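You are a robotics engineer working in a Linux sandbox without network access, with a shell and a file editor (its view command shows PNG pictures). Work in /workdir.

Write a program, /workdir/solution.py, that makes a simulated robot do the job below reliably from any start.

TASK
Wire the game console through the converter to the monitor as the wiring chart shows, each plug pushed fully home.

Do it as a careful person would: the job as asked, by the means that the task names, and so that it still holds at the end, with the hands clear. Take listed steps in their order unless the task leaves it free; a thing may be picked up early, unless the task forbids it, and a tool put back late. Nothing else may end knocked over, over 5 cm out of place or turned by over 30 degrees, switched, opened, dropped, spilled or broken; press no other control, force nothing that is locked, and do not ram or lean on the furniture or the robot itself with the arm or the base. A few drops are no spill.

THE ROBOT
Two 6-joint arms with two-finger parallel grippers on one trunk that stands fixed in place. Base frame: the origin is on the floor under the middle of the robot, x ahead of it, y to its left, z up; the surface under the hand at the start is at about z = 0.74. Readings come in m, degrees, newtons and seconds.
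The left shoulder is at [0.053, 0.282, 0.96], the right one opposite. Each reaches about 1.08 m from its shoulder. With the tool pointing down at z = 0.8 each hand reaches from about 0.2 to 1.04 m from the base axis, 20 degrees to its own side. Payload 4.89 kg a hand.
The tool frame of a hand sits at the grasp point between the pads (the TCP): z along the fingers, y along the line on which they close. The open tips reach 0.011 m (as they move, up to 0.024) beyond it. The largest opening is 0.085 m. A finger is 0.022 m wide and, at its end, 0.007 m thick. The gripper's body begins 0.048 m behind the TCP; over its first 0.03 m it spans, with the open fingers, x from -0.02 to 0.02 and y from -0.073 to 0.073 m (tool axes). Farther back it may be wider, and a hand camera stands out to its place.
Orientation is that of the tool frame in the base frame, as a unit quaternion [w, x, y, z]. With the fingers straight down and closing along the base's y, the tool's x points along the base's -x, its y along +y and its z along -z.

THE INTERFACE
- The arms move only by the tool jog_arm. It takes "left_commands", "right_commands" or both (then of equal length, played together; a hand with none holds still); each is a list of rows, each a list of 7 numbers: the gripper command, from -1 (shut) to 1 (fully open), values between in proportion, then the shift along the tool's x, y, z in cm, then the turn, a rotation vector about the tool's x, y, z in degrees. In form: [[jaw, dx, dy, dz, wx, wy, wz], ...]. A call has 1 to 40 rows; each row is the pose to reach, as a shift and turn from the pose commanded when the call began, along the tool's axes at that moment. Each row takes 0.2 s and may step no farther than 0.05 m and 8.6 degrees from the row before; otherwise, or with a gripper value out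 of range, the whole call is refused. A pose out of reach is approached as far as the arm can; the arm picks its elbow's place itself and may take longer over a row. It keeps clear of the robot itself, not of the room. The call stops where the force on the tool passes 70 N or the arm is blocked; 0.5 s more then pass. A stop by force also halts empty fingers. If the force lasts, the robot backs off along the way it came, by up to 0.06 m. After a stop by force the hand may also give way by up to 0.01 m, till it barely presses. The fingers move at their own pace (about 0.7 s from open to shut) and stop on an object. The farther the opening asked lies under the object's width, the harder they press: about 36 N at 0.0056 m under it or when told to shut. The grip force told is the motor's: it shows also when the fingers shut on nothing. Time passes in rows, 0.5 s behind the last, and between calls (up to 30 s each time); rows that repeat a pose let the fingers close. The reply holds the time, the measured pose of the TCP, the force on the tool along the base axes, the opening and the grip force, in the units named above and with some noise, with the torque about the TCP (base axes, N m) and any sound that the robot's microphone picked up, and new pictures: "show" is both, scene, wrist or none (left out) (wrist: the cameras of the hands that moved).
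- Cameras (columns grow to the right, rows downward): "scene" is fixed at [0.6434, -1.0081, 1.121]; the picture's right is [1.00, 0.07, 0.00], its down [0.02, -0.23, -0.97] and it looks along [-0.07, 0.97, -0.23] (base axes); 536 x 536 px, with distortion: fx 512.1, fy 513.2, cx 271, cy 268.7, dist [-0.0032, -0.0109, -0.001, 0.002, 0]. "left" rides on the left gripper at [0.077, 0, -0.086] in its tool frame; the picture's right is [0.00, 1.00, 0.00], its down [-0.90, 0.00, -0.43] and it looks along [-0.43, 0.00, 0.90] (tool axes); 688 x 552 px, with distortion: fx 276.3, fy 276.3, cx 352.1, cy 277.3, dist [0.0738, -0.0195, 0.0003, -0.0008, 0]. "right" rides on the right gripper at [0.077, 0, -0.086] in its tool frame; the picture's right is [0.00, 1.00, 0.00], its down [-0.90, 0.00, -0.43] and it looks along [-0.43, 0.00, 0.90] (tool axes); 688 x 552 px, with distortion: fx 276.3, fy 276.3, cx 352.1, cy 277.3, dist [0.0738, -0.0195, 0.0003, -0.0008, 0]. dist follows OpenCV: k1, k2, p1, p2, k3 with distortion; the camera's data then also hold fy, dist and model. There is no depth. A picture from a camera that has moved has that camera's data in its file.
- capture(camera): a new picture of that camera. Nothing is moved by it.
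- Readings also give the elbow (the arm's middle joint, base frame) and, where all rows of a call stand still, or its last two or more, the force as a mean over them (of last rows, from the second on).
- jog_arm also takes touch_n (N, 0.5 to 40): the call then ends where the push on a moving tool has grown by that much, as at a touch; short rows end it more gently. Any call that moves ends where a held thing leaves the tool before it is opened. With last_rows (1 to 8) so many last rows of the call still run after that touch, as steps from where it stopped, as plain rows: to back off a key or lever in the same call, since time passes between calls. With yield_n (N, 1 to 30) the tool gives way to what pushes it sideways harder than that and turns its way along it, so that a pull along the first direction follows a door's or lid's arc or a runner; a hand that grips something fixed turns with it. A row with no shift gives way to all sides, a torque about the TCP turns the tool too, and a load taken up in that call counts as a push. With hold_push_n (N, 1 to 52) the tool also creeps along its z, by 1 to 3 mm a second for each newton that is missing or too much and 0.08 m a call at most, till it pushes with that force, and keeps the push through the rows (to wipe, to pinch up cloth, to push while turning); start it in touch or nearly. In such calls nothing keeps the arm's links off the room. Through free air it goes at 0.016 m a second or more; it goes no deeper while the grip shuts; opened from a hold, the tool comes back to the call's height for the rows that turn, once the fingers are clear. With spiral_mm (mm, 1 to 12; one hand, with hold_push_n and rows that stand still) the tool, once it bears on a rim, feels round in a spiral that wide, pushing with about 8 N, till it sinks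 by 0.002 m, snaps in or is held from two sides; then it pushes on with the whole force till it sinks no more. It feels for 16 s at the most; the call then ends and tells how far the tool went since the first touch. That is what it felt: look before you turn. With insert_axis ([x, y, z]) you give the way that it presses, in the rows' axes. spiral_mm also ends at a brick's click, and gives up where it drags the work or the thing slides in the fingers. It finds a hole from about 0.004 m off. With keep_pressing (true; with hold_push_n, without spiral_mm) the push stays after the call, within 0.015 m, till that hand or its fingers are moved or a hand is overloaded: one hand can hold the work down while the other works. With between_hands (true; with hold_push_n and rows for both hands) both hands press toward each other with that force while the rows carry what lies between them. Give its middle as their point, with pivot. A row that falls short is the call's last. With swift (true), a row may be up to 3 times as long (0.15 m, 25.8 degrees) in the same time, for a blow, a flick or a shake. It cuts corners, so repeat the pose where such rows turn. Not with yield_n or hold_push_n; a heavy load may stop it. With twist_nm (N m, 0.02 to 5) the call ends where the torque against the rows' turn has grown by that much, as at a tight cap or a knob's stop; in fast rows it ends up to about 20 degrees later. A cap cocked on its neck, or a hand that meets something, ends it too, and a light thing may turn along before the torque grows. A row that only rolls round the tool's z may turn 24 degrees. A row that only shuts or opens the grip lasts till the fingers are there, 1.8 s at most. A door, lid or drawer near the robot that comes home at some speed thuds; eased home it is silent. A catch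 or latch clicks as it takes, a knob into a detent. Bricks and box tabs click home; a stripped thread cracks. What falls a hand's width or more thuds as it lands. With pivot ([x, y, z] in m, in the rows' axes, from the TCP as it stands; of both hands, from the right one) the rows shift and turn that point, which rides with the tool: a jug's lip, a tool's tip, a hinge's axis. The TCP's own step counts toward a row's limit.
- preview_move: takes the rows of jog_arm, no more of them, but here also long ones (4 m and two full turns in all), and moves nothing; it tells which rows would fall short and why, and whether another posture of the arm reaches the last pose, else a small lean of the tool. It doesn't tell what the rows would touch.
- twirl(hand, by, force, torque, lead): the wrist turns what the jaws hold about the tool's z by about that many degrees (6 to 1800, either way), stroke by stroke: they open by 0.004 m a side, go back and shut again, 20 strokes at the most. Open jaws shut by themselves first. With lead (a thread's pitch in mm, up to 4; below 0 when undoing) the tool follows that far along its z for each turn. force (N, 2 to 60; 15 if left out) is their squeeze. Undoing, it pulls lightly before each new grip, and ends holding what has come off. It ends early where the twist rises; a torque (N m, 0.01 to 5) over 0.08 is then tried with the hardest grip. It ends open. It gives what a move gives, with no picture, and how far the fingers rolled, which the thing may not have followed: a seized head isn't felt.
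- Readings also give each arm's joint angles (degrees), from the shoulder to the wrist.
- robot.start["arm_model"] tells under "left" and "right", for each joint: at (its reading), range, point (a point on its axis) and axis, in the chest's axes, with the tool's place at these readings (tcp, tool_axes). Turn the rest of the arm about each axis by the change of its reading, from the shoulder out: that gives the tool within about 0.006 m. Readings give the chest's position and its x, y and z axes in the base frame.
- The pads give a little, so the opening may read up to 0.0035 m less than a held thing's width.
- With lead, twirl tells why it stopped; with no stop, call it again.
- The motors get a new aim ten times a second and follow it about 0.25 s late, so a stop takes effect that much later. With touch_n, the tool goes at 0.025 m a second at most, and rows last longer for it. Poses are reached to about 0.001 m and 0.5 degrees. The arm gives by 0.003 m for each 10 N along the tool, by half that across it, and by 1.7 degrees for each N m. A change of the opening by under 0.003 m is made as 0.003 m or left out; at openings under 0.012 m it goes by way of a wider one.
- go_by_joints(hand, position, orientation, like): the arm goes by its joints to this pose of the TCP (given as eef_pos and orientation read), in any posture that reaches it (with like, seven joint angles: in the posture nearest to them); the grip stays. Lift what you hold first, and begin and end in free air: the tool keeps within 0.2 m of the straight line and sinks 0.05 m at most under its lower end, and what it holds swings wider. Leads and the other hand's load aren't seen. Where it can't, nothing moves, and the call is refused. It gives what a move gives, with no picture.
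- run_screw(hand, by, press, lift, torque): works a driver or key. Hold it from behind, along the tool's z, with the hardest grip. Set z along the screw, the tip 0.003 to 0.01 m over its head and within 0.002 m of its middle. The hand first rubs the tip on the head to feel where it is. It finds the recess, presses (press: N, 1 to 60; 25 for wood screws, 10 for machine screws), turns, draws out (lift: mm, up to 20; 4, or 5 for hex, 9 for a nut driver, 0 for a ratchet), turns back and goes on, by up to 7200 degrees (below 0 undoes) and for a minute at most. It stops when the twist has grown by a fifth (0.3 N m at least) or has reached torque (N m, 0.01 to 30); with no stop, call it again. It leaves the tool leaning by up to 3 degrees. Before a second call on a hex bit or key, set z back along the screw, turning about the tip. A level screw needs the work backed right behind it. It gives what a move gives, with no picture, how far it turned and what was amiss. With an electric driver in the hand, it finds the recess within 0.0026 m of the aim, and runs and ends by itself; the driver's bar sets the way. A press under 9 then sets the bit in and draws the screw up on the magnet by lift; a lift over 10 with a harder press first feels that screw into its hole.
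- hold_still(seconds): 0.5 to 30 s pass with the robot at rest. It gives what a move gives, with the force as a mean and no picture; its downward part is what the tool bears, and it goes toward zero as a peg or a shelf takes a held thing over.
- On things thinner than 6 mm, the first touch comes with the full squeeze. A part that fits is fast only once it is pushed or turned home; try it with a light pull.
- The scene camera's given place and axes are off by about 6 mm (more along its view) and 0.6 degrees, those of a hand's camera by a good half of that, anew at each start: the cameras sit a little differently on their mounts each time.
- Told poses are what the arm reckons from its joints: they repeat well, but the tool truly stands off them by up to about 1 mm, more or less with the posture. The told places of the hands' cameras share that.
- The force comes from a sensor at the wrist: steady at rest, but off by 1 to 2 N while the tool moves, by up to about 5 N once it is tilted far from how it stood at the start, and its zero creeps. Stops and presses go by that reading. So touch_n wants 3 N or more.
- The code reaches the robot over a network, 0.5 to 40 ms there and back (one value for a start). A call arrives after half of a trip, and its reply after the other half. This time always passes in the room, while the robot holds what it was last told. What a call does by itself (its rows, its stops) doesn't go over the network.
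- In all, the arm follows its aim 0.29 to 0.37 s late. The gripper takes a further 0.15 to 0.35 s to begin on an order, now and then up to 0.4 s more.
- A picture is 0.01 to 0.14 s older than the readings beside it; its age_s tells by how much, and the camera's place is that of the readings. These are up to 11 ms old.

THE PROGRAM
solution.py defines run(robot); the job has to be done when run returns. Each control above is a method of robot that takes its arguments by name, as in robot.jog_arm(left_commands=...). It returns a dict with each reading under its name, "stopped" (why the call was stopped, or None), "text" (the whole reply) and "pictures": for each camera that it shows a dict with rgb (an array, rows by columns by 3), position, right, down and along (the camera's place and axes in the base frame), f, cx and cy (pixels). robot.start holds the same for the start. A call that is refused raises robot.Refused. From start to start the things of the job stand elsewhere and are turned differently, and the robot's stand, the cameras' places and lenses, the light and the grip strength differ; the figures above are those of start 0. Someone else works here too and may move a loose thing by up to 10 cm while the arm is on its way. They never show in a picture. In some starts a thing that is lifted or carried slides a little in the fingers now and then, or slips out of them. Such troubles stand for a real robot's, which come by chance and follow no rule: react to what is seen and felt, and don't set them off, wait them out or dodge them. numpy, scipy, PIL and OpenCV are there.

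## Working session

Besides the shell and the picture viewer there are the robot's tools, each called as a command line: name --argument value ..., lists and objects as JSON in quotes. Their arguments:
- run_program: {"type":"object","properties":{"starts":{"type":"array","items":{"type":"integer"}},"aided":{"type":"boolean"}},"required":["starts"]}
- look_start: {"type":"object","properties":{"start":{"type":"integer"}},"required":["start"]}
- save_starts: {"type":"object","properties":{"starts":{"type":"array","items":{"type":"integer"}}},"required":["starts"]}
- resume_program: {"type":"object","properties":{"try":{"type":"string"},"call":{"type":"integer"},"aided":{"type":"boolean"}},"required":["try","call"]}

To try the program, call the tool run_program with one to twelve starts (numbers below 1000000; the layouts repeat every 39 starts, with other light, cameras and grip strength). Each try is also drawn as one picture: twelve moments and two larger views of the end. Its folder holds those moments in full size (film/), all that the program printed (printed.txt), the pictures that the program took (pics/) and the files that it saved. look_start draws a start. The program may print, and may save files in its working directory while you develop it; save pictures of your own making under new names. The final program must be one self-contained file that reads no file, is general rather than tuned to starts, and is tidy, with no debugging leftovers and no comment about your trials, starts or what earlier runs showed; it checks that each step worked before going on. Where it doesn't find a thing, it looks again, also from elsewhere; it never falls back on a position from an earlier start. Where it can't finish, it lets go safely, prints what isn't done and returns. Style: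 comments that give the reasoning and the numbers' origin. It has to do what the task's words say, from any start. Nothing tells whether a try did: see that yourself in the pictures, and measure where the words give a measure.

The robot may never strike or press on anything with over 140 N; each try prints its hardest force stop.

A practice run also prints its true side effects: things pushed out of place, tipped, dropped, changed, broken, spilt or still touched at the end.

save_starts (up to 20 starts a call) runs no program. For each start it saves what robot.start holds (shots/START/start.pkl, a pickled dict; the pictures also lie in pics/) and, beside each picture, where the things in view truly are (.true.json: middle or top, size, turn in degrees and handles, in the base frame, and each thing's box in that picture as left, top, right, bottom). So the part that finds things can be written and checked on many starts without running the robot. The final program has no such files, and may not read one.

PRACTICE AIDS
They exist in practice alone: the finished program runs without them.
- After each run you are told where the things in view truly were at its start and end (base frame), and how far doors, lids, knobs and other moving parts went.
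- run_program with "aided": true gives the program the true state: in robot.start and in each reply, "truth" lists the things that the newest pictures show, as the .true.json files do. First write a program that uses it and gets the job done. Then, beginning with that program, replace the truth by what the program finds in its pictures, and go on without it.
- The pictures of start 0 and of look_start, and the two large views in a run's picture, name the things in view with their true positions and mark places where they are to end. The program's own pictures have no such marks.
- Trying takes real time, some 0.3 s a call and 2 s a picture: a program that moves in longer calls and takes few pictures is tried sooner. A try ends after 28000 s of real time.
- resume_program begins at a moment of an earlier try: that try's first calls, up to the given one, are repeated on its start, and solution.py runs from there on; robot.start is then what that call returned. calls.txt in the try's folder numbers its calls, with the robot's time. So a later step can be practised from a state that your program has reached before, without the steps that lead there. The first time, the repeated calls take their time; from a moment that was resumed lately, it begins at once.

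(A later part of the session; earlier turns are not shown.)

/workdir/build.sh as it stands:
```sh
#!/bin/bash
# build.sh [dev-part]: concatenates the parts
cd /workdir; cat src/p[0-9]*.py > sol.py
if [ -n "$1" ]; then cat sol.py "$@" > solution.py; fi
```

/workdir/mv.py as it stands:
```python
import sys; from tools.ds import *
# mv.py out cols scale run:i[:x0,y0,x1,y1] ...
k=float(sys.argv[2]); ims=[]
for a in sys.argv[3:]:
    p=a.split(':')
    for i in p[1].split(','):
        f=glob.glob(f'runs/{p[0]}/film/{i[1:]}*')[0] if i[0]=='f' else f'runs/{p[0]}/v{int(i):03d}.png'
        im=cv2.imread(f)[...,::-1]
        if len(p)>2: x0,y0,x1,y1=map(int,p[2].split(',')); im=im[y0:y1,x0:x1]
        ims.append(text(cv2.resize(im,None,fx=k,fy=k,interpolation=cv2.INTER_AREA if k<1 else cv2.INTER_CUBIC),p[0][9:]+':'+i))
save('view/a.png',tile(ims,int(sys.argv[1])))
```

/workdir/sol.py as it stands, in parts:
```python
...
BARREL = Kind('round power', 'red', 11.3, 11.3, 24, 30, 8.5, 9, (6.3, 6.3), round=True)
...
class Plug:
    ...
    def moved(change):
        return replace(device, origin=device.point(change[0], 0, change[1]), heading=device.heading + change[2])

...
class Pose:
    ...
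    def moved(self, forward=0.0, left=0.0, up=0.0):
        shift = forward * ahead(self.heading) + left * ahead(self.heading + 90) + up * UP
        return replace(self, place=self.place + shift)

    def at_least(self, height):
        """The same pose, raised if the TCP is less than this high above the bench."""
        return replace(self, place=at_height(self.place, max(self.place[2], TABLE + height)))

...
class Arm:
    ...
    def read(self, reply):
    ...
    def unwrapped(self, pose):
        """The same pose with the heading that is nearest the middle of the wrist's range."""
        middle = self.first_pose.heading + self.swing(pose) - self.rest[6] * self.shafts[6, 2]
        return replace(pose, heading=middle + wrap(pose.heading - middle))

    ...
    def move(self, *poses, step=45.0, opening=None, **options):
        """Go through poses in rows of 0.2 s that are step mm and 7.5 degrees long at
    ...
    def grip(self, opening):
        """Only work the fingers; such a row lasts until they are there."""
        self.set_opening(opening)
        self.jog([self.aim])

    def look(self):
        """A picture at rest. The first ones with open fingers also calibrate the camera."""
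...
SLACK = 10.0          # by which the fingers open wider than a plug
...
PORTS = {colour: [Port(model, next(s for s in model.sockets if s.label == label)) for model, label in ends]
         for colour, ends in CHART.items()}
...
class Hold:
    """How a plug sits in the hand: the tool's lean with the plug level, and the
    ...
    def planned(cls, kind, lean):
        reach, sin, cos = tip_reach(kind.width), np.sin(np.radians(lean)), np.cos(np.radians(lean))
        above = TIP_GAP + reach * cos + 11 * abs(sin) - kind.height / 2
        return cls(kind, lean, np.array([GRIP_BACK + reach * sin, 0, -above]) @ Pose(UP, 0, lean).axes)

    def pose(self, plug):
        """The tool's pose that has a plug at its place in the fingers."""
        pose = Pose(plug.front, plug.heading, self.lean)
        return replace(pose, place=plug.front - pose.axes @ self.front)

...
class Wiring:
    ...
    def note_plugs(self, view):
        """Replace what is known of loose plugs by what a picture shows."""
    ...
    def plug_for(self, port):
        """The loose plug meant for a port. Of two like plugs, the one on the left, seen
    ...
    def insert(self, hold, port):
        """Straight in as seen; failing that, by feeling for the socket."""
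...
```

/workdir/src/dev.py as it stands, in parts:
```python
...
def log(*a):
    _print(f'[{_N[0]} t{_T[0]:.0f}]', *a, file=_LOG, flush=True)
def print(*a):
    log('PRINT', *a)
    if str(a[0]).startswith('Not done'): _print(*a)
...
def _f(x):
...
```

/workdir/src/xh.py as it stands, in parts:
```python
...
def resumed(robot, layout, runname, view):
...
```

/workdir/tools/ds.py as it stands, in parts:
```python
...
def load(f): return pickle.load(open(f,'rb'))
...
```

View /workdir/view/a.png

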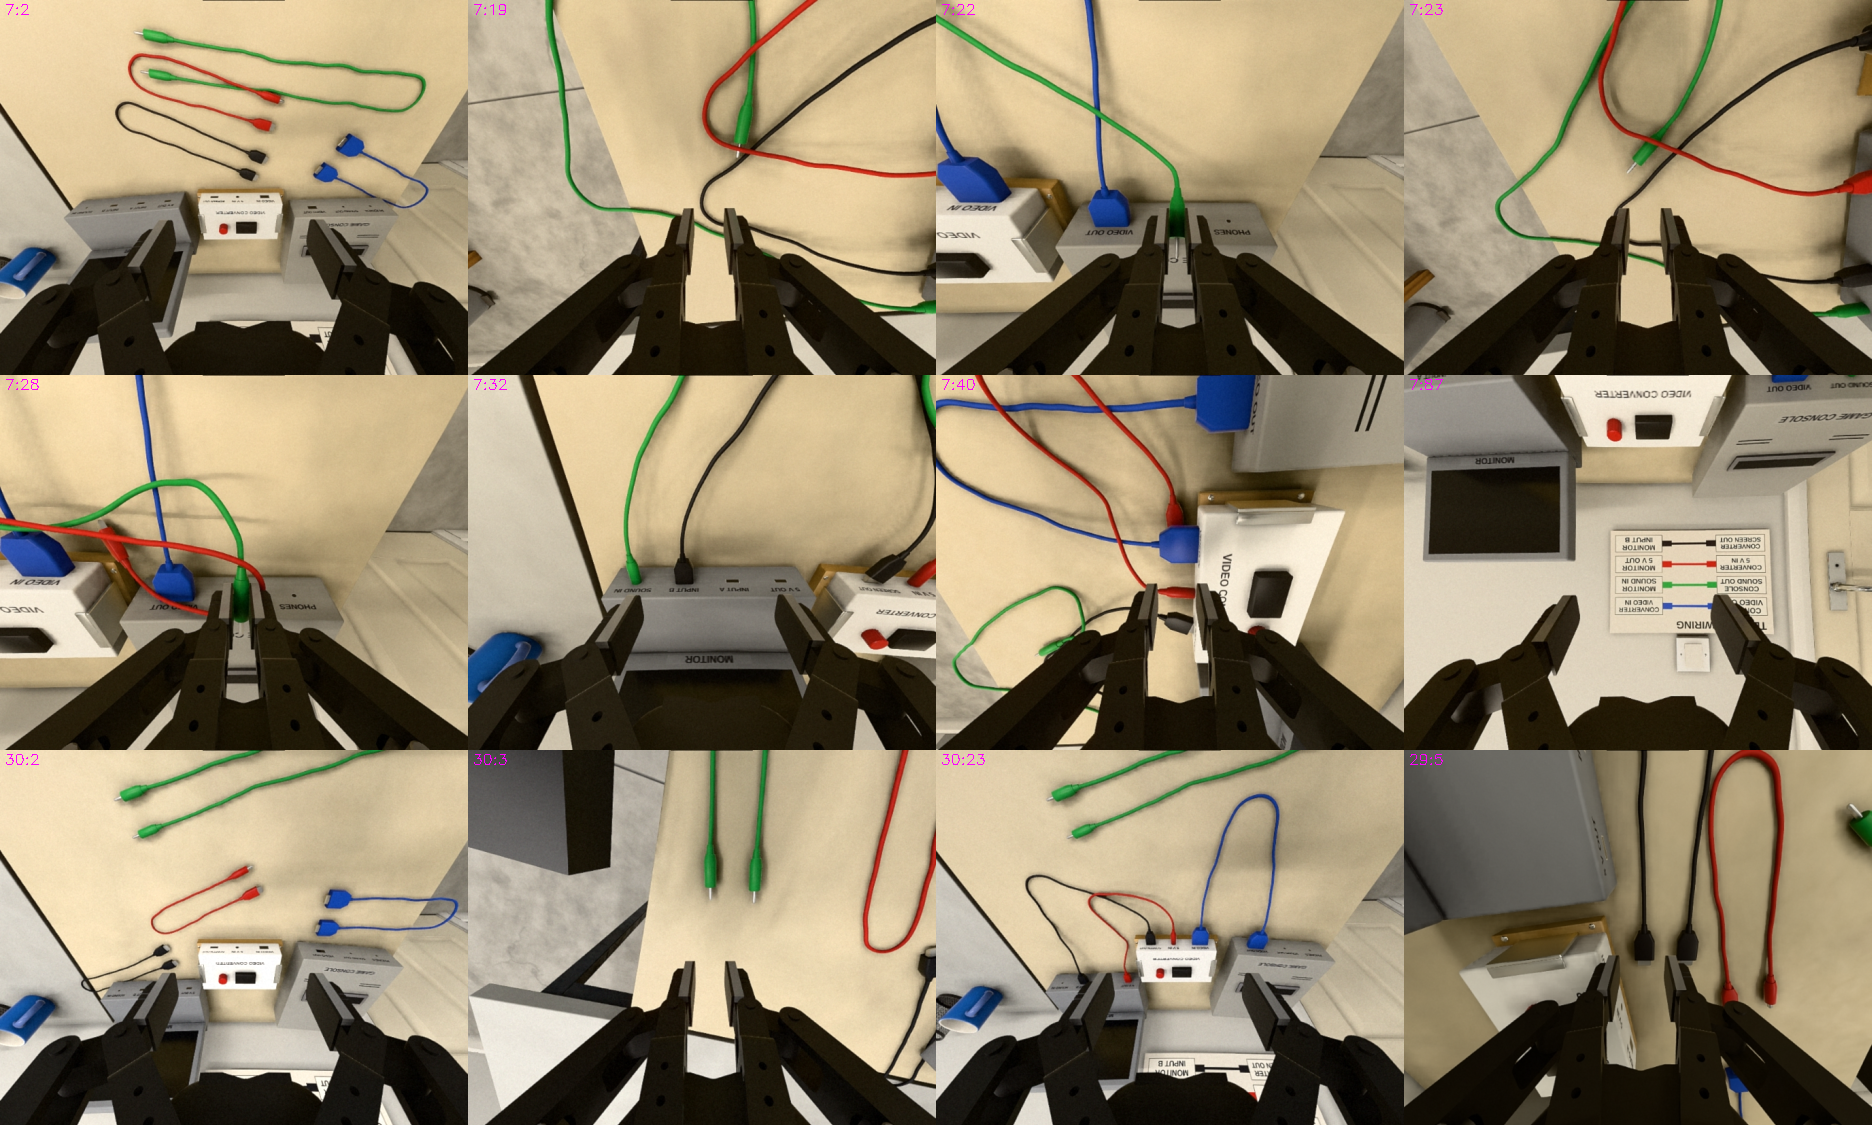

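```bash
cd /workdir && ./lg 014_start3 70 92 170 | grep -v "note_plugs\|VIEW"; echo; ./lg 014_start29 22 42 170| grep -v "note_plugs\|VIEW"; echo; ./lg 014_start14 104 109 170| grep -v "note_plugs\|VIEW";  ./lg 014_start14 17 24 170| grep -v "note_plugs\|VIEW"; ./lg 014_start30 116 118; python mv.py 6 1 014_start3:12,13,14,15:200,100,500,400 014_start29:5,6,7,8,9:200,100,500,400 014_start14:9,10,11,12,13,14,20,21,22:200,100,500,400
```

```text
[70] clutter <round power [568,-20.7] h152 s0.72> 120
[70] best_slide -> (right P[578,-26,775.1] h242.0 l0.0 [-9,-11,0.0] <round power [562,-26.0] h152 s0.72>)
[71] r 25 P[568,-19,849.8] h-22.6 l-0.1 F [-0,-0,-0.6] w 0.0 
[72] r 15 P[579,-25,809.6] h-117.9 l-0.0 F [-1,0,-0.4] w 0.0 
[73] r 3 T8 P[579,-26,784.4] h-117.9 l-0.0 F [-0,0,0.3] w 0.0 
[74] r 8 T4 P[579,-25,775.1] h-117.9 l-0.0 F [0,0,0.5] w 0.0 TOUCH
[75] r 5 {'hold_push_n': 4.0} P[569,-38,774.7] h-117.9 l-0.1 F [0,-0,0.3] w 0.0 
[76] r 4 P[570,-37,831.9] h-117.9 l-0.0 F [-0,0,-1.4] w 0.0 
[77] r 24 P[554,-24,848.7] h46.8 l0.1 F [-0,-0,-0.1] w 20.9 
[78] r 16 P[544,-16,829.5] h152.1 l-0.1 F [-0,-0,-0.2] w 20.9 
[79] clutter <round power [563,-17.9] h150 s0.75> 143
[79] best_slide -> (right P[580,-27,775.1] h240.0 l0.0 [-9,-11,0.0] <round power [557,-23.0] h150 s0.75>)
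[80] r 25 P[567,-23,849.4] h-17.1 l0.1 F [-0,-0,0.1] w 0.0 
[81] r 16 P[580,-27,809.5] h-119.9 l-0.0 F [0,0,-0.2] w 0.0 
[82] r 3 T8 P[580,-27,783.7] h-119.7 l-0.0 F [-0,1,0.1] w 0.0 
[83] r 7 T4 P[581,-27,775.1] h-119.8 l-0.2 F [0,0,0.0] w 0.0 TOUCH
[84] r 5 {'hold_push_n': 4.0} P[577,-31,775.1] h-119.8 l-0.1 F [0,-1,3.5] w 0.0 the force on the tool passed its limit at 70 N (the readings are from 
[85] r 4 P[577,-31,833.7] h-119.9 l-0.1 F [-0,-0,-0.2] w 0.0 
[86] r 24 P[555,-20,849.7] h45.0 l0.0 F [0,-0,-0.6] w 20.9 
[87] r 16 P[539,-12,829.7] h149.9 l0.1 F [-1,-0,-0.2] w 20.9 
[88] clutter <round power [563,-17.6] h149 s0.77> 137
[88] best_slide -> (right P[580,-27,775.1] h239.0 l0.0 [-9,-11,0.0] <round power [557,-22.6] h149 s0.77>)
[89] r 25 P[565,-22,849.8] h-18.4 l0.0 F [0,0,-0.7] w 0.0 
[90] r 16 P[580,-27,810.3] h-120.9 l-0.1 F [-0,1,-0.4] w 0.0 
[91] r 3 T8 P[580,-27,784.3] h-120.9 l-0.1 F [0,0,-0.6] w 0.0 
[92] r 8 T4 P[581,-28,775.2] h-120.9 l-0.1 F [-0,0,0.6] w 0.0 TOUCH

[22] clutter <screen [777,45.7] h126 s0.79> 1
[22] best_slide -> (right P[783,37,774.8] h216.0 l0.0 [-48,12,0.0] <screen [729,57.8] h126 s0.79>)
[23] r 24 P[789,30,850.3] h-39.2 l-0.1 F [0,0,0.1] w 0.0 
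[24] r 16 P[784,37,809.9] h-144.0 l-0.0 F [0,0,0.3] w 0.0 
[25] r 3 T8 P[784,37,784.2] h-144.0 l-0.0 F [-0,0,-0.2] w 0.0 
[26] r 8 T4 P[784,37,775.2] h-144.0 l-0.0 F [-0,0,0.8] w 0.0 TOUCH
[27] r 14 {'hold_push_n': 4.0} P[735,49,770.9] h-144.0 l-0.0 F [-0,0,-0.1] w 0.0 SHORT
[28] r 4 P[735,49,830.9] h-144.0 l-0.0 F [-0,0,-0.5] w 0.0 
[29] r 24 P[724,64,849.9] h21.0 l0.1 F [0,-0,-0.8] w 30.8 
[30] r 16 P[717,73,830.1] h125.9 l0.1 F [-0,-0,-0.2] w 30.8 
[32] r 4 P[742,64,829.8] h130.1 l0.2 F [-0,0,-0.3] w 30.8 
[33] clutter <screen [755,48.7] h130 s0.94> 77
[33] best_slide -> (right P[762,40,774.8] h220.0 l0.0 [-49,8,0.0] <screen [706,57.4] h130 s0.94>)
[34] r 24 P[754,49,850.0] h-35.0 l0.5 F [-0,0,-0.5] w 0.0 
[35] r 16 P[762,40,809.8] h-139.8 l0.1 F [-0,0,-0.3] w 0.0 
[36] r 3 T8 P[762,40,784.1] h-139.8 l0.1 F [-0,0,0.3] w 0.0 
[37] r 8 T4 P[762,40,775.2] h-139.8 l0.1 F [-0,0,0.2] w 0.0 TOUCH
[38] r 14 {'hold_push_n': 4.0} P[713,49,768.5] h-139.8 l0.1 F [-0,0,0.1] w 0.0 SHORT
[39] r 4 P[713,49,828.8] h-139.8 l0.1 F [0,-0,-0.6] w 0.0 
[40] r 24 P[723,40,850.1] h23.3 l0.2 F [0,-0,-0.2] w 30.8 
[41] r 16 P[730,34,829.9] h126.9 l0.2 F [0,-0,0.5] w 30.8 
[42] clutter <screen [741,19.3] h125 s0.68> 171
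[42] best_slide -> (right P[747,10,774.8] h215.0 l0.0 [3,-14,0.0] <screen [745,4.8] h125 s0.68>)

[104] clutter <video [557,170.0] h-76 s0.80> 349
[104] best_slide -> (right P[551,191,778.8] h14.0 l0.0 [-12,48,0.0] <video [545,218.5] h-76 s0.80>)
[105] r 17 P[551,191,813.5] h14.2 l-0.2 F [0,-0,0.8] w 0.0 
[106] r 3 T8 P[551,191,787.9] h14.1 l-0.1 F [0,-0,1.2] w 0.0 
[107] r 8 T4 P[552,191,782.3] h14.1 l-0.1 F [1,0,3.1] w 0.0 TOUCH
[108] r 14 {'hold_push_n': 4.0} P[540,240,776.4] h14.1 l-0.1 F [-0,-0,1.1] w 0.0 SHORT
[109] r 4 P[540,239,836.0] h14.1 l-0.1 F [0,-0,0.4] w 0.0 
[17] refit <monitor [798,-155.1] h-18.8 s0.91 v0.70> -> True <monitor [794,-165.1] h-16.4 s0.94 v1.00>
[17] slide_path -> (<monitor [794,-165.1] h-16.4 s0.94 v1.00> <monitor [785,-197.7] h-13.4 s0.94 v1.00>)
[18] r 15 P[323,-538,1140.4] h-24.1 l0.2 F [0,0,0.2] w 85.3 
[19] l 21 P[892,-47,855.0] h-109.3 l18.1 F [-0,-0,0.1] w 69.9 
[20] l 8 T8 P[892,-46,786.1] h-109.3 l18.1 F [-0,-0,0.6] w 69.9 
[21] l 12 T38 P[876,-80,786.0] h-106.3 l17.2 F [-17,0,0.6] w 70.7 SHORT
[22] l 4 P[877,-72,865.0] h-106.4 l18.0 F [-0,0,-0.8] w 69.9 SHORT
[23] l 21 P[326,539,1139.2] h23.7 l-0.1 F [0,-0,-0.7] w 85.3 
[24] r 14 P[661,-157,939.7] h-13.3 l19.9 F [0,0,1.2] w 85.3 
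[116] r 8 P[529,-365,1009.5] h-0.8 l62.1 F [0,2,-0.6] w 85.2 
[117] VIEW 24 look_from
[118] r 14 P[335,-538,1078.2] h-36.8 l29.3 F [1,1,-0.9] w 85.2 SHORT
[118] PRINT Not done: no plug in monitor SOUND IN,console SOUND OUT
```

View /workdir/view/a.png

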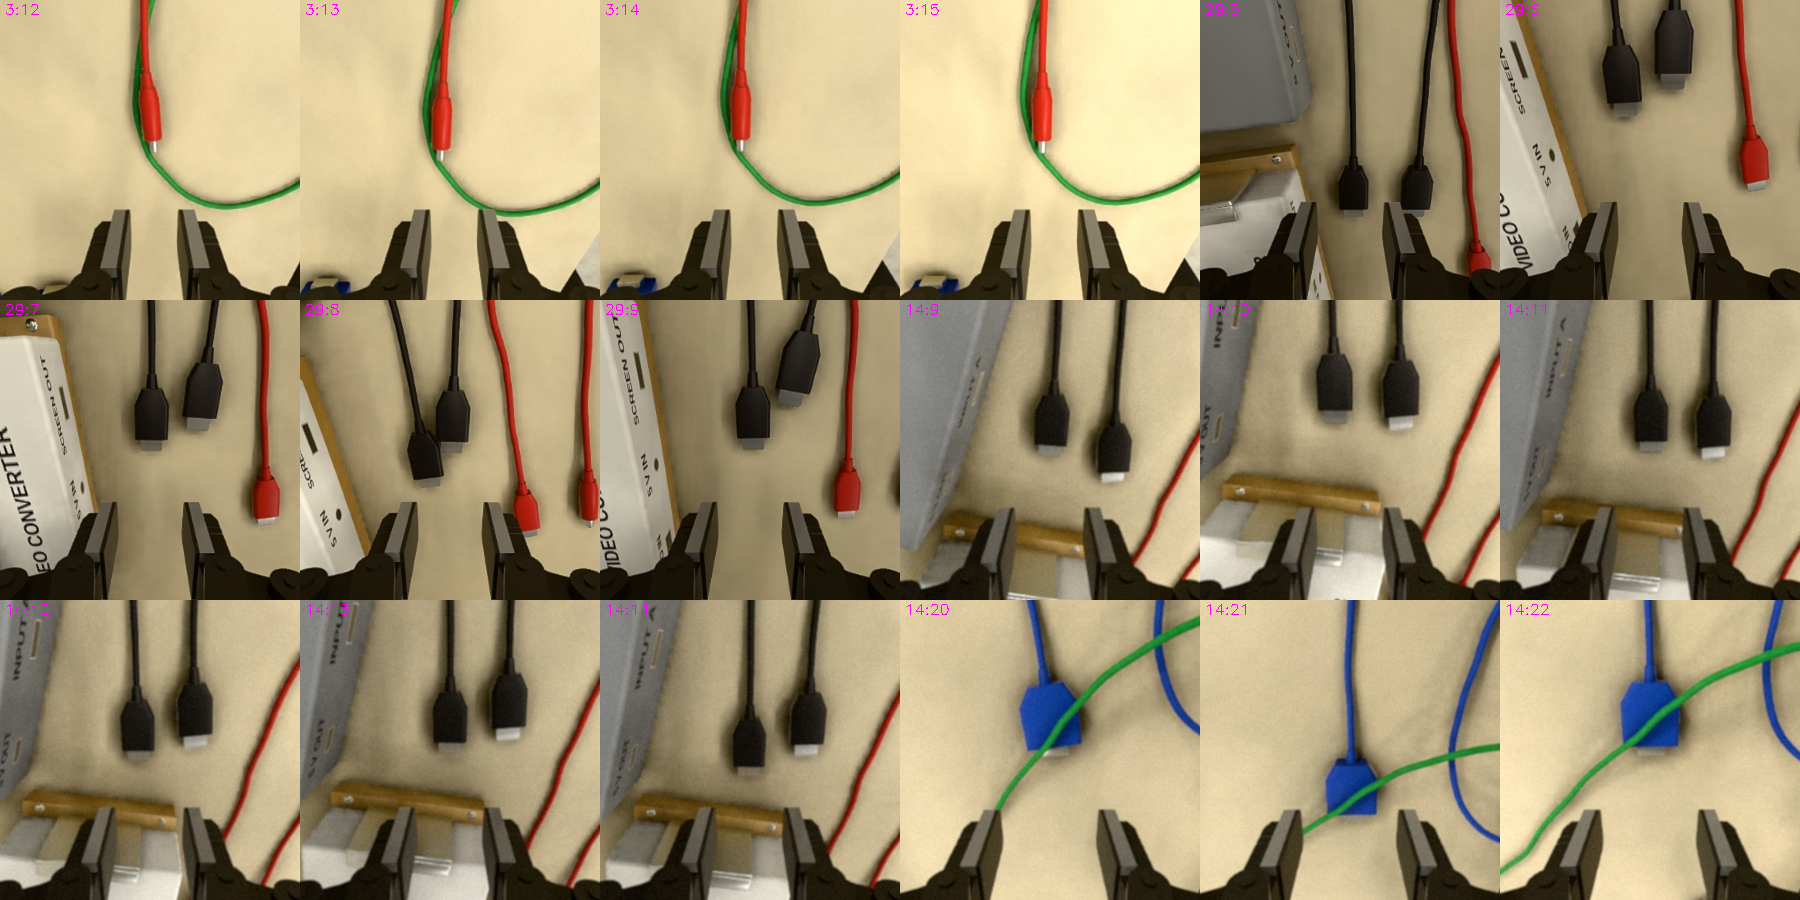

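```bash
cd /workdir && cat src/xh.py src/x2.py; sed -n 176,181p runs/014_start14/calls.txt | cut -c1-150; sed -n 1,3p runs/014_start14/calls.txt | cut -c1-150
```

```text
# experiment harness for resumed runs
class _R:
    def __init__(s, robot, start): s.r = robot; s.start = start
    def __getattr__(s, n): return getattr(s.r, n)
def resumed(robot, layout, runname, view):
    J = Wiring(_R(robot, _pk.load(open(f'/workdir/shots/{layout}/start.pkl', 'rb'))))
    d = _pk.load(open(f'/workdir/runs/{runname}/views.pkl', 'rb'))[view]
    for a in J.arms:
        a.read(robot.start); a.aim = a.pose = a.unwrapped(a.pose); a.jaw = 1.0 if a.opening > 84 else 2 * a.opening / 85 - 1
        if a.side == d['side']: J.arm = a; a.mount = d['mount']; a.open_pictures *= 4
    J.devices = {m: Device(m, o, h) for n, o, h in d['devices'] for m in MODELS if m.name == n}
    J.seated = {p for p in ORDER if str(p) in d['seated']}
    return J
def _run(robot):
    J = resumed(robot, 20, '011_start20', 6); arm = J.arm
    hd = J.devices[CONVERTER].heading
    def see():
        v = arm.look(); hid = J.hidden(v) if J.hidden(v).mean() < .8 else np.zeros(v.shape, bool)
        p = [p for p in find_plugs(v, hid) if p.kind is SCREEN][0]; log('plug', _f(p)); return p
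    p = see()
    for push in (3, 8, 20):
        top = arm.unwrapped(Pose(at_height(p.middle + 3 * ahead(p.heading), TABLE + 30), hd, 0))
        log('room', J.room(top, 0))
        arm.move(arm.aim.at_least(110)); arm.move(top.moved(up=50), top.moved(up=12), opening=0)
        arm.move(top, step=2, touch_n=3)
        arm.move(arm.aim.moved(-10), step=2, hold_push_n=push)
        arm.move(arm.aim.moved(-10), step=2, hold_push_n=push)
        arm.move(arm.aim.moved(up=60))
        arm.move(arm.unwrapped(Hold.planned(SCREEN, 0).pose(p).moved(25, 0, 90)), opening=31)
        p = see()
176 466.6 s jog_arm
177 470.6 s jog_arm
178 471.7 s jog_arm
179 474.0 s jog_arm
180 475.7 s jog_arm
181 477.0 s jog_arm
1 2.6 s jog_arm
2 4.7 s jog_arm
3 5.8 s jog_arm
```

```bash
cd /workdir && cat > src/x3.py <<'E'
def _truth(arm, plug):
    T = [t for t in arm.reply.get('truth') or [] if 'plug' in t['name']]
    if T: log('truth', min(T, key=lambda t: np.linalg.norm(1000 * np.array(t['middle'][:2]) - plug[:2])))
def _trial(J, port, force, high=2.5):
    arm = J.arm; kind = port.socket.kind
    v = arm.look(); J.note_plugs(v); plug = J.plug_for(port); _truth(arm, plug.front)
    hold = Hold.planned(kind, 0); flat = arm.unwrapped(hold.pose(plug)); grasp = flat.moved(up=high)
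    arm.move(grasp.moved(up=45), grasp.moved(up=16), step=25, opening=kind.width + SLACK); arm.move(grasp, step=4, touch_n=7)
    arm.grip(0); arm.look(); _truth(arm, plug.front)
    for k in range(14):
        arm.move(arm.aim.moved(up=-1.0), step=1)
        if arm.force[2] > force: break
    arm.look(); _truth(arm, plug.front)
    z = arm.pose.place[2]
    hold = replace(hold, front=(plug.front - arm.pose.place) @ arm.pose.axes * [1, 0, 1]); log('hold', _f(hold))
    arm.move(flat.moved(up=20)); arm.look(); _truth(arm, plug.front)
    return plug, hold
def _run(robot):
    import os
    lay, run, view, port = (14, '014_start14', 33, PORTS['red'][0]) if robot.start['t'] > 460 else (20, '014_start20', 24, PORTS['black'][0])
    J = resumed(robot, lay, run, view)
    plug, hold = _trial(J, port, 22)
    J.insert(hold, port)
E
./build.sh src/dev.py src/xh.py src/x3.py; sed -n 153p runs/014_start20/calls.txt; cat shots/0/*right*.true.json 2>/dev/null | head -c 600; ls shots/0 shots/0/pics
```

```text
153 442.4 s jog_arm
shots/0:
pics
start.pkl

shots/0/pics:
000_left.json
000_left.png
000_left.true.json
000_right.json
000_right.png
000_right.true.json
000_scene.json
000_scene.png
000_scene.true.json
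```

resume_program --try "014_start14" --call 178 --aided true

```text
start 14: the program ran to its end; ended at 473 s after 1 calls; force stops 0; side effects: none; picture: runs/015_start14/film.png
truly, at the start (base frame, m): video lead middle [0.571, 0.33, 0.742]; video lead plug middle [0.553, 0.191, 0.747], turned -174.0 degrees; video lead plug middle [0.617, 0.197, 0.747], turned -174.0 degrees; sound lead middle [0.452, 0.262, 0.739]; sound lead plug middle [0.538, 0.056, 0.746], turned -151.0 degrees; sound lead plug middle [0.576, 0.077, 0.746], turned -151.0 degrees; power lead middle [0.642, -0.103, 0.742]; power lead plug middle [0.633, 0.024, 0.746], turned -6.0 degrees; power lead plug middle [0.676, 0.019, 0.745], turned -6.0 degrees; screen lead middle [0.782, -0.259, 0.742]; screen lead plug middle [0.712, -0.136, 0.745], turned 21.0 degrees; screen lead plug middle [0.753, -0.121, 0.745], turned 21.0 degrees; rig monitor middle [0.896, -0.099, 0.852], turned -109.0 degrees
truly, at the end (base frame, m): video lead middle [0.552, 0.136, 0.754]; video lead plug middle [0.691, 0.074, 0.774], turned -90.0 degrees; video lead plug middle [0.678, 0.185, 0.774], turned -93.0 degrees; sound lead middle [0.556, -0.016, 0.752]; sound lead plug middle [0.759, -0.271, 0.774], turned -104.0 degrees; sound lead plug middle [0.688, 0.248, 0.774], turned -93.0 degrees; power lead middle [0.646, -0.123, 0.75]; power lead plug middle [0.632, 0.014, 0.746], turned -13.0 degrees; power lead plug middle [0.796, -0.107, 0.774], turned -103.0 degrees; screen lead middle [0.735, -0.267, 0.747]; screen lead plug middle [0.711, -0.131, 0.745], turned -2.0 degrees; screen lead plug middle [0.77, -0.216, 0.774], turned -104.0 degrees; game console middle [0.825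, 0.232, 0.774], turned -93.0 degrees; rig monitor middle [0.863, -0.21, 0.852], turned -103.0 degrees
truly, parts that move: light switch rocker turns from -7 (shut) to 7 (open) degrees: 7 at the start, 7 to 7 on the way, 7 at the end
t)
                                                              ~~~~~~^^^^^^^^^^^^^^^^^
  File "solution.py", line 1597, in _truth
    if T: log('truth', min(T, key=lambda t: np.linalg.norm(1000 * np.array(t['middle'][:2]) - plug[:2])))
                       ~~~^^^^^^^^^^^^^^^^^^^^^^^^^^^^^^^^^^^^^^^^^^^^^^^^^^^^^^^^^^^^^^^^^^^^^^^^^^^^^^
  File "solution.py", line 1597, in <lambda>
    if T: log('truth', min(T, key=lambda t: np.linalg.norm(1000 * np.array(t['middle'][:2]) - plug[:2])))
                                                                           ~^^^^^^^^^^
KeyError: 'middle'

t 472.9 seated 6
```

```bash
cd /workdir && python -c "
import json;d=json.load(open('shots/0/pics/000_right.true.json'));print(str(d)[:700])"
```

```text
{'time_s': 0.0, 'things': [{'name': 'video lead', 'centre': [0.488, 0.18, 0.743], 'corners': [[0.475, 0.063, 0.747], [0.538, 0.074, 0.747], [0.496, 0.274, 0.742], [0.45, 0.266, 0.742]], 'top_z': 0.747, 'box': [548, 59, 699, 148]}, {'name': 'video lead plug', 'centre': [0.479, 0.04, 0.747], 'size': [0.034, 0.015, 0.051], 'yaw': -171.0, 'tilt': 90, 'foot_top_z': [0.74, 0.755], 'box': [512, 78, 557, 115]}, {'name': 'video lead plug', 'centre': [0.542, 0.05, 0.747], 'size': [0.034, 0.015, 0.051], 'yaw': -171.0, 'tilt': 90, 'foot_top_z': [0.74, 0.755], 'box': [507, 135, 549, 165]}, {'name': 'sound lead', 'centre': [0.493, -0.089, 0.742], 'corners': [[0.353, 0.02, 0.742], [0.606, -0.236, 0.746], [
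```

```bash
cd /workdir && python - <<'E'
s=open('src/x3.py').read()
s=s.replace("""    if T: log('truth', min(T, key=lambda t: np.linalg.norm(1000 * np.array(t['middle'][:2]) - plug[:2])))""","""    if T:
        t = min(T, key=lambda t: np.linalg.norm(1000 * np.array(t['centre'][:2]) - plug[:2])); log('truth', t['centre'], t['yaw'], t.get('tilt'), t['foot_top_z'])""")
s=s.replace("    J.insert(hold, port)\n","""    a = J.aim_at
    def b(*x):
        r = a(*x); _truth(J.arm, J.arm.pose.place); return r
    J.aim_at = b
    J.insert(hold, port)
""")
open('src/x3.py','w').write(s)
E
./build.sh src/dev.py src/xh.py src/x3.py
```

```text
(no output)
```

resume_program --try "014_start14" --call 178 --aided true

```text
start 14: the program ran to its end; ended at 510 s after 25 calls; force stops 0; side effects: rig power a is still touched; picture: runs/016_start14/film.png
truly, at the start (base frame, m): video lead middle [0.571, 0.33, 0.742]; video lead plug middle [0.553, 0.191, 0.747], turned -174.0 degrees; video lead plug middle [0.617, 0.197, 0.747], turned -174.0 degrees; sound lead middle [0.452, 0.262, 0.739]; sound lead plug middle [0.538, 0.056, 0.746], turned -151.0 degrees; sound lead plug middle [0.576, 0.077, 0.746], turned -151.0 degrees; power lead middle [0.642, -0.103, 0.742]; power lead plug middle [0.633, 0.024, 0.746], turned -6.0 degrees; power lead plug middle [0.676, 0.019, 0.745], turned -6.0 degrees; screen lead middle [0.782, -0.259, 0.742]; screen lead plug middle [0.712, -0.136, 0.745], turned 21.0 degrees; screen lead plug middle [0.753, -0.121, 0.745], turned 21.0 degrees; rig monitor middle [0.896, -0.099, 0.852], turned -109.0 degrees
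truly, at the end (base frame, m): video lead middle [0.552, 0.136, 0.754]; video lead plug middle [0.691, 0.074, 0.774], turned -90.0 degrees; video lead plug middle [0.678, 0.185, 0.774], turned -93.0 degrees; sound lead middle [0.555, -0.018, 0.752]; sound lead plug middle [0.688, 0.248, 0.774], turned -93.0 degrees; power lead middle [0.639, -0.075, 0.757]; power lead plug middle [0.696, 0.018, 0.774], turned -89.0 degrees; power lead plug middle [0.796, -0.107, 0.774], turned -103.0 degrees; screen lead middle [0.735, -0.267, 0.747]; screen lead plug middle [0.711, -0.131, 0.745], turned -2.0 degrees; game console middle [0.825, 0.232, 0.774], turned -93.0 degrees; rig monitor middle [0.863, -0.21, 0.852], turned -103.0 degrees
t 509.8 seated 6
```

```bash
cd /workdir && ./lg 016_start14 0 60 120 | grep -v "VIEW\|refit"
```

```text
[1] note_plugs -> (<round power [635,28.3] h77 s0.92>)
[1] truth [0.632,0.014,0.746] -13.0 90 [0.739,0.753]
[2] r 5 P[631,13,783.8] h76.9 l-0.0 F [0,-1,1.0] w 20.8 
[3] r 5 T7 P[631,13,767.8] h76.9 l-0.0 F [0,-0,0.5] w 20.8 
[4] r 1 P[631,13,767.7] h76.9 l-0.0 F [0,-0,0.5] w 11.7 
[5] truth [0.632,0.014,0.746] -13.0 90 [0.739,0.753]
[6] r 2 P[631,13,767.6] h76.9 l-0.0 F [0,-0,3.1] w 11.7 
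[7] r 2 P[631,13,767.6] h76.9 l-0.0 F [-0,-0,5.3] w 11.7 
[8] r 2 P[631,13,767.5] h76.9 l0.1 F [-0,0,7.4] w 11.7 
[9] r 2 P[632,13,767.5] h76.9 l0.1 F [-0,0,9.3] w 11.7 
[10] r 2 P[632,13,767.5] h76.9 l0.1 F [-1,1,11.7] w 11.7 
[11] r 2 P[632,13,767.5] h76.9 l0.1 F [-0,0,11.6] w 11.7 
[12] r 2 P[632,13,767.4] h77.0 l0.2 F [-0,0,15.2] w 11.7 
[13] r 2 P[632,13,767.4] h77.0 l0.2 F [-0,0,15.5] w 11.7 
[14] r 2 P[632,13,767.4] h77.0 l0.2 F [-1,-0,17.4] w 11.7 SHORT
[15] r 2 P[633,13,767.4] h77.0 l0.3 F [-0,0,19.6] w 11.7 
[16] r 2 P[633,14,767.5] h77.0 l0.3 F [-1,1,21.6] w 11.7 
[17] r 2 P[633,14,767.4] h76.9 l0.4 F [-1,-0,23.0] w 11.7 
[18] truth [0.634,0.016,0.746] -13.0 90 [0.739,0.753]
[18] hold H(round power l0 [-13,0,21.9])
[19] r 2 P[630,13,776.8] h76.9 l-0.2 F [0,-0,0.2] w 11.7 SHORT
[20] truth [0.631,0.014,0.755] -12.0 89 [0.748,0.762]
[21] r 3 T7 P[631,13,825.1] h76.9 l-0.2 F [0,-0,0.2] w 11.7 
[22] r 13 T7 P[665,18,840.7] h-0.3 l11.9 F [1,0,0.7] w 11.7 
[23] offset -> (0.48 1.08)
[23] aim_at -> P[696,17,796.2] h0.2 l0.0
[23] truth [0.671,0.018,0.82] -91.0 101 [0.809,0.831]
[24] r 4 P[681,18,796.2] h0.1 l-0.3 F [0,-0,0.8] w 11.7 
[25] r 17 T24 P[695,17,796.1] h0.1 l-1.4 F [-0,-0,0.3] w 11.7 TOUCH
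[25] press_home -> True
```

```bash
cd /workdir && grep "VIEW 36\|VIEW 34" runs/014_start14/log.txt; python - <<'E'
s=open('src/x3.py').read()
s=s.replace("    arm.grip(0); arm.look(); _truth(arm, plug.front)\n    for k in range(14):\n        arm.move(arm.aim.moved(up=-1.0), step=1)\n","    arm.grip(0); arm.look(); _truth(arm, plug.front); x = ((plug.front - arm.pose.place) @ arm.pose.axes)[0]\n    for k in range(14):\n        arm.move(arm.aim.moved(up=-2.0), step=1); arm.look(); _truth(arm, plug.front)\n")
s=s.replace("* [1, 0, 1])","* [0, 0, 1] + [x, 0, 0])")
s=s.replace("'014_start14', 33","'014_start14', 36")
open('src/x3.py','w').write(s)
E
./build.sh src/dev.py src/xh.py src/x3.py
```

```text
[184 t485] VIEW 34 aim_at
[201 t539] VIEW 36 inspect
```

resume_program --try "014_start14" --call 201 --aided true

```text
start 14: the program ran to its end; ended at 572 s after 25 calls; force stops 0; side effects: rig power a is still touched; picture: runs/017_start14/film.png
truly, at the start (base frame, m): video lead middle [0.571, 0.33, 0.742]; video lead plug middle [0.553, 0.191, 0.747], turned -174.0 degrees; video lead plug middle [0.617, 0.197, 0.747], turned -174.0 degrees; sound lead middle [0.452, 0.262, 0.739]; sound lead plug middle [0.538, 0.056, 0.746], turned -151.0 degrees; sound lead plug middle [0.576, 0.077, 0.746], turned -151.0 degrees; power lead middle [0.642, -0.103, 0.742]; power lead plug middle [0.633, 0.024, 0.746], turned -6.0 degrees; power lead plug middle [0.676, 0.019, 0.745], turned -6.0 degrees; screen lead middle [0.782, -0.259, 0.742]; screen lead plug middle [0.712, -0.136, 0.745], turned 21.0 degrees; screen lead plug middle [0.753, -0.121, 0.745], turned 21.0 degrees; rig monitor middle [0.896, -0.099, 0.852], turned -109.0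 degrees
truly, at the end (base frame, m): video lead middle [0.552, 0.136, 0.754]; video lead plug middle [0.691, 0.074, 0.774], turned -90.0 degrees; video lead plug middle [0.678, 0.185, 0.774], turned -93.0 degrees; sound lead middle [0.554, -0.019, 0.752]; sound lead plug middle [0.688, 0.248, 0.774], turned -93.0 degrees; power lead middle [0.639, -0.076, 0.757]; power lead plug middle [0.696, 0.018, 0.774], turned -89.0 degrees; power lead plug middle [0.796, -0.107, 0.774], turned -103.0 degrees; screen lead middle [0.735, -0.267, 0.747]; screen lead plug middle [0.711, -0.131, 0.745], turned -2.0 degrees; game console middle [0.825, 0.232, 0.774], turned -93.0 degrees; rig monitor middle [0.863, -0.21, 0.852], turned -103.0 degrees
t 571.7 seated 6
```

```bash
cd /workdir && ./lg 017_start14 0 60 120 | grep -v "VIEW\|refit"
```

```text
[1] note_plugs -> (<round power [631,31.5] h78 s0.91>)
[1] truth [0.628,0.018,0.746] -12.0 90 [0.74,0.752]
[2] r 5 P[628,17,783.9] h78.0 l-0.0 F [0,-0,1.0] w 21.3 
[3] r 5 T7 P[628,17,768.3] h78.0 l-0.0 F [-0,-0,0.8] w 21.3 
[4] r 1 P[628,17,768.3] h78.0 l-0.0 F [-0,-0,0.6] w 11.7 
[5] truth [0.629,0.018,0.746] -12.0 90 [0.74,0.752]
[6] r 3 P[629,17,768.2] h78.0 l-0.0 F [-0,-0,4.8] w 11.7 
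[7] truth [0.629,0.018,0.746] -12.0 90 [0.739,0.752]
[8] r 3 P[629,17,768.1] h78.0 l0.1 F [0,-1,8.7] w 11.7 
[9] truth [0.629,0.018,0.746] -12.0 90 [0.739,0.752]
[10] r 3 P[629,17,768.0] h78.0 l0.1 F [-1,0,13.1] w 11.7 
[11] truth [0.63,0.018,0.746] -12.0 90 [0.739,0.752]
[12] r 3 P[630,17,768.0] h78.0 l0.2 F [-1,0,17.0] w 11.7 
[13] truth [0.63,0.018,0.746] -12.0 90 [0.739,0.752]
[14] r 3 P[630,17,767.9] h78.0 l0.3 F [-1,-1,20.5] w 11.7 SHORT
[15] truth [0.63,0.018,0.746] -12.0 90 [0.739,0.752]
[16] r 3 P[630,17,767.8] h78.0 l0.4 F [-1,0,24.5] w 11.7 
[17] truth [0.631,0.018,0.746] -11.0 90 [0.739,0.752]
[18] truth [0.631,0.018,0.746] -11.0 90 [0.739,0.752]
[18] hold H(round power l0 [-14,0,22.0])
[19] r 2 P[626,16,775.6] h78.0 l-0.2 F [0,-1,0.5] w 11.7 SHORT
[20] truth [0.627,0.017,0.754] -11.0 89 [0.747,0.761]
[21] r 3 T7 P[626,16,825.0] h78.0 l-0.2 F [0,-0,0.9] w 11.7 
[22] r 13 T7 P[664,17,841.6] h-0.1 l12.3 F [0,0,1.3] w 11.7 
[23] offset -> (0.49 -0.79)
[23] aim_at -> P[695,17,796.3] h0.1 l0.0
[23] truth [0.669,0.018,0.82] -90.0 102 [0.809,0.831]
[24] r 4 P[680,17,796.3] h-0.0 l0.1 F [0,-0,0.9] w 11.7 
[25] r 17 T24 P[695,17,796.5] h0.0 l-1.0 F [-22,-1,5.0] w 11.7 {'heard': 'snap'} 
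[25] press_home -> True
```

```bash
cd /workdir && ./lg 014_start14 200 210 130| grep -v "refit\|clutter\|approach"; cat > src/x4.py <<'E'
def _run(robot):
    J = resumed(robot, 14, '014_start14', 36); arm = J.arm; port = PORTS['red'][0]; kind = BARREL
    v = arm.look(); J.note_plugs(v); plug = J.plug_for(port); _truth(arm, plug.front)
    hold = Hold.planned(kind, 0); grasp = arm.unwrapped(hold.pose(plug))
    arm.move(grasp.moved(up=45), grasp.moved(up=16), step=25, opening=kind.width + SLACK); arm.move(grasp, step=4, touch_n=7)
    arm.grip(0); arm.look(); _truth(arm, plug.front)
    arm.move(arm.aim.at_least(85), touch_n=7); arm.look(); _truth(arm, plug.front)
    a = J.aim_at
    def b(*x):
        r = a(*x); _truth(J.arm, J.arm.pose.place); return r
    J.aim_at = b
    J.insert(hold, port)
E
./build.sh src/dev.py src/xh.py src/x3.py src/x4.py
```

```text
[200] r 4 P[638,47,830.6] h77.4 l-0.2 F [-0,-0,1.3] w 21.6 
[201] VIEW 36 inspect
[201] note_plugs -> (<round power [635,25.2] h72 s0.91>)
[202] r 5 P[630,10,781.5] h71.9 l-0.1 F [0,-1,1.0] w 21.6 
[203] r 5 T7 P[630,10,765.3] h71.9 l-0.1 F [0,-0,0.9] w 21.6 
[204] r 1 P[630,10,765.3] h71.9 l-0.1 F [0,-0,1.0] w 11.7 
[204] pick -> (<round power [635,25.2] h72 s0.91> H(round power l0 [-15,-0,19.6]))
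[205] r 3 T7 P[630,10,825.2] h71.9 l-0.1 F [0,-0,0.3] w 11.7 
[206] r 13 T7 P[663,18,838.6] h0.3 l12.2 F [0,0,0.8] w 11.7 
[207] VIEW 37 aim_at
[207] offset -> (0.44 1.93)
[207] aim_at -> P[694,18,793.9] h0.1 l0.0
[208] r 4 P[679,18,793.7] h-0.1 l-0.1 F [0,-0,1.0] w 11.7 
[209] r 17 T24 P[686,18,793.8] h0.0 l-0.7 F [-1,0,0.7] w 11.7 TOUCH
[209] press_home -> False
[210] r 9 P[658,18,794.0] h-0.0 l-0.0 F [1,-0,0.9] w 11.7 
```

resume_program --try "014_start14" --call 201 --aided true

```text
start 14: the program ran to its end; ended at 555 s after 11 calls; force stops 0; side effects: rig power a is still touched; picture: runs/018_start14/film.png
truly, at the start (base frame, m): video lead middle [0.571, 0.33, 0.742]; video lead plug middle [0.553, 0.191, 0.747], turned -174.0 degrees; video lead plug middle [0.617, 0.197, 0.747], turned -174.0 degrees; sound lead middle [0.452, 0.262, 0.739]; sound lead plug middle [0.538, 0.056, 0.746], turned -151.0 degrees; sound lead plug middle [0.576, 0.077, 0.746], turned -151.0 degrees; power lead middle [0.642, -0.103, 0.742]; power lead plug middle [0.633, 0.024, 0.746], turned -6.0 degrees; power lead plug middle [0.676, 0.019, 0.745], turned -6.0 degrees; screen lead middle [0.782, -0.259, 0.742]; screen lead plug middle [0.712, -0.136, 0.745], turned 21.0 degrees; screen lead plug middle [0.753, -0.121, 0.745], turned 21.0 degrees; rig monitor middle [0.896, -0.099, 0.852], turned -109.0 degrees
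truly, at the end (base frame, m): video lead middle [0.552, 0.136, 0.754]; video lead plug middle [0.691, 0.074, 0.774], turned -90.0 degrees; video lead plug middle [0.678, 0.185, 0.774], turned -93.0 degrees; sound lead middle [0.554, -0.019, 0.752]; sound lead plug middle [0.688, 0.248, 0.774], turned -93.0 degrees; power lead middle [0.639, -0.075, 0.757]; power lead plug middle [0.696, 0.018, 0.774], turned -90.0 degrees; power lead plug middle [0.796, -0.107, 0.774], turned -103.0 degrees; screen lead middle [0.735, -0.267, 0.747]; screen lead plug middle [0.711, -0.131, 0.745], turned -2.0 degrees; game console middle [0.825, 0.232, 0.774], turned -93.0 degrees; rig monitor middle [0.863, -0.21, 0.852], turned -103.0 degrees
t 555.4 seated 6
```

```bash
cd /workdir && ./lg 018_start14 0 60 120 | grep -v "VIEW\|refit"
```

```text
[1] note_plugs -> (<round power [631,31.5] h78 s0.91>)
[1] truth [0.628,0.018,0.746] -12.0 90 [0.74,0.752]
[2] r 5 P[628,17,781.7] h78.0 l0.1 F [0,-0,0.7] w 21.3 
[3] r 6 T7 P[629,17,765.5] h78.0 l0.1 F [-0,-0,1.2] w 21.3 
[4] r 1 P[628,17,765.5] h78.0 l0.1 F [-0,-0,1.2] w 11.7 
[5] truth [0.629,0.018,0.746] -12.0 90 [0.74,0.752]
[6] r 3 T7 P[628,17,824.8] h78.0 l0.1 F [0,-0,0.6] w 11.7 
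[7] truth [0.629,0.017,0.805] -12.0 90 [0.799,0.812]
[8] r 14 T7 P[663,17,839.1] h0.1 l12.1 F [0,-0,1.0] w 11.7 
[9] offset -> (0.47 -0.67)
[9] aim_at -> P[695,18,794.1] h-0.1 l0.0
[9] truth [0.668,0.018,0.82] -90.0 102 [0.809,0.831]
[10] r 4 P[679,17,794.3] h-0.1 l-0.1 F [0,0,1.0] w 11.7 
[11] r 17 T24 P[695,18,793.7] h-0.1 l-1.1 F [-20,-3,5.2] w 11.7 {'heard': 'snap'} 
[11] press_home -> True
```

```bash
cd /workdir && cat > src/x4.py <<'E'
def _run(robot):
    J = resumed(robot, 14, '014_start14', 36); arm = J.arm; port = PORTS['red'][0]; kind = BARREL
    def T(plug):
        arm.look(); _truth(arm, plug.front)
    for lean, light in ((15, 0), (-15, 0), (12, 1), (-12, 1)):
        v = arm.look(); J.note_plugs(v); plug = J.plug_for(port); _truth(arm, plug.front)
        grasp = arm.unwrapped(Hold.planned(kind, lean).pose(plug)).moved(up=0.5)
        flat = arm.unwrapped(Hold.planned(kind, 0).pose(plug))
        arm.move(grasp.moved(up=45), grasp.moved(up=16), step=25, opening=kind.width + SLACK); arm.move(grasp, step=4, touch_n=7)
        arm.grip(kind.width - 1.5 if light else 0)
        arm.move(grasp.moved(up=20), flat.moved(up=14)); T(plug)
        arm.move(flat.moved(up=0), step=2, touch_n=4); T(plug)
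        for k in range(3):
            arm.move(arm.aim.moved(up=-3.0), step=1); T(plug)
        arm.move(flat.moved(up=14)); T(plug)
        arm.move(flat.moved(up=0), step=2, touch_n=4)
        arm.grip(kind.width + SLACK); arm.move(flat.moved(35, 0, 65))
E
./build.sh src/dev.py src/xh.py src/x3.py src/x4.py
```

```text
(no output)
```

resume_program --try "014_start14" --call 201 --aided true

```text
start 14: the program ran to its end; ended at 642 s after 76 calls; force stops 0; side effects: none; picture: runs/019_start14/film.png
truly, at the start (base frame, m): video lead middle [0.571, 0.33, 0.742]; video lead plug middle [0.553, 0.191, 0.747], turned -174.0 degrees; video lead plug middle [0.617, 0.197, 0.747], turned -174.0 degrees; sound lead middle [0.452, 0.262, 0.739]; sound lead plug middle [0.538, 0.056, 0.746], turned -151.0 degrees; sound lead plug middle [0.576, 0.077, 0.746], turned -151.0 degrees; power lead middle [0.642, -0.103, 0.742]; power lead plug middle [0.633, 0.024, 0.746], turned -6.0 degrees; power lead plug middle [0.676, 0.019, 0.745], turned -6.0 degrees; screen lead middle [0.782, -0.259, 0.742]; screen lead plug middle [0.712, -0.136, 0.745], turned 21.0 degrees; screen lead plug middle [0.753, -0.121, 0.745], turned 21.0 degrees; rig monitor middle [0.896, -0.099, 0.852], turned -109.0 degrees
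truly, at the end (base frame, m): video lead middle [0.552, 0.136, 0.754]; video lead plug middle [0.691, 0.074, 0.774], turned -90.0 degrees; video lead plug middle [0.678, 0.185, 0.774], turned -93.0 degrees; sound lead middle [0.554, -0.019, 0.752]; sound lead plug middle [0.688, 0.248, 0.774], turned -93.0 degrees; power lead middle [0.65, -0.123, 0.749]; power lead plug middle [0.631, 0.018, 0.746], turned -9.0 degrees; power lead plug middle [0.796, -0.107, 0.774], turned -103.0 degrees; screen lead plug middle [0.77, -0.216, 0.774], turned -104.0 degrees; game console middle [0.825, 0.232, 0.774], turned -93.0 degrees; rig monitor middle [0.863, -0.21, 0.852], turned -103.0 degrees
t 641.9 seated 6
```

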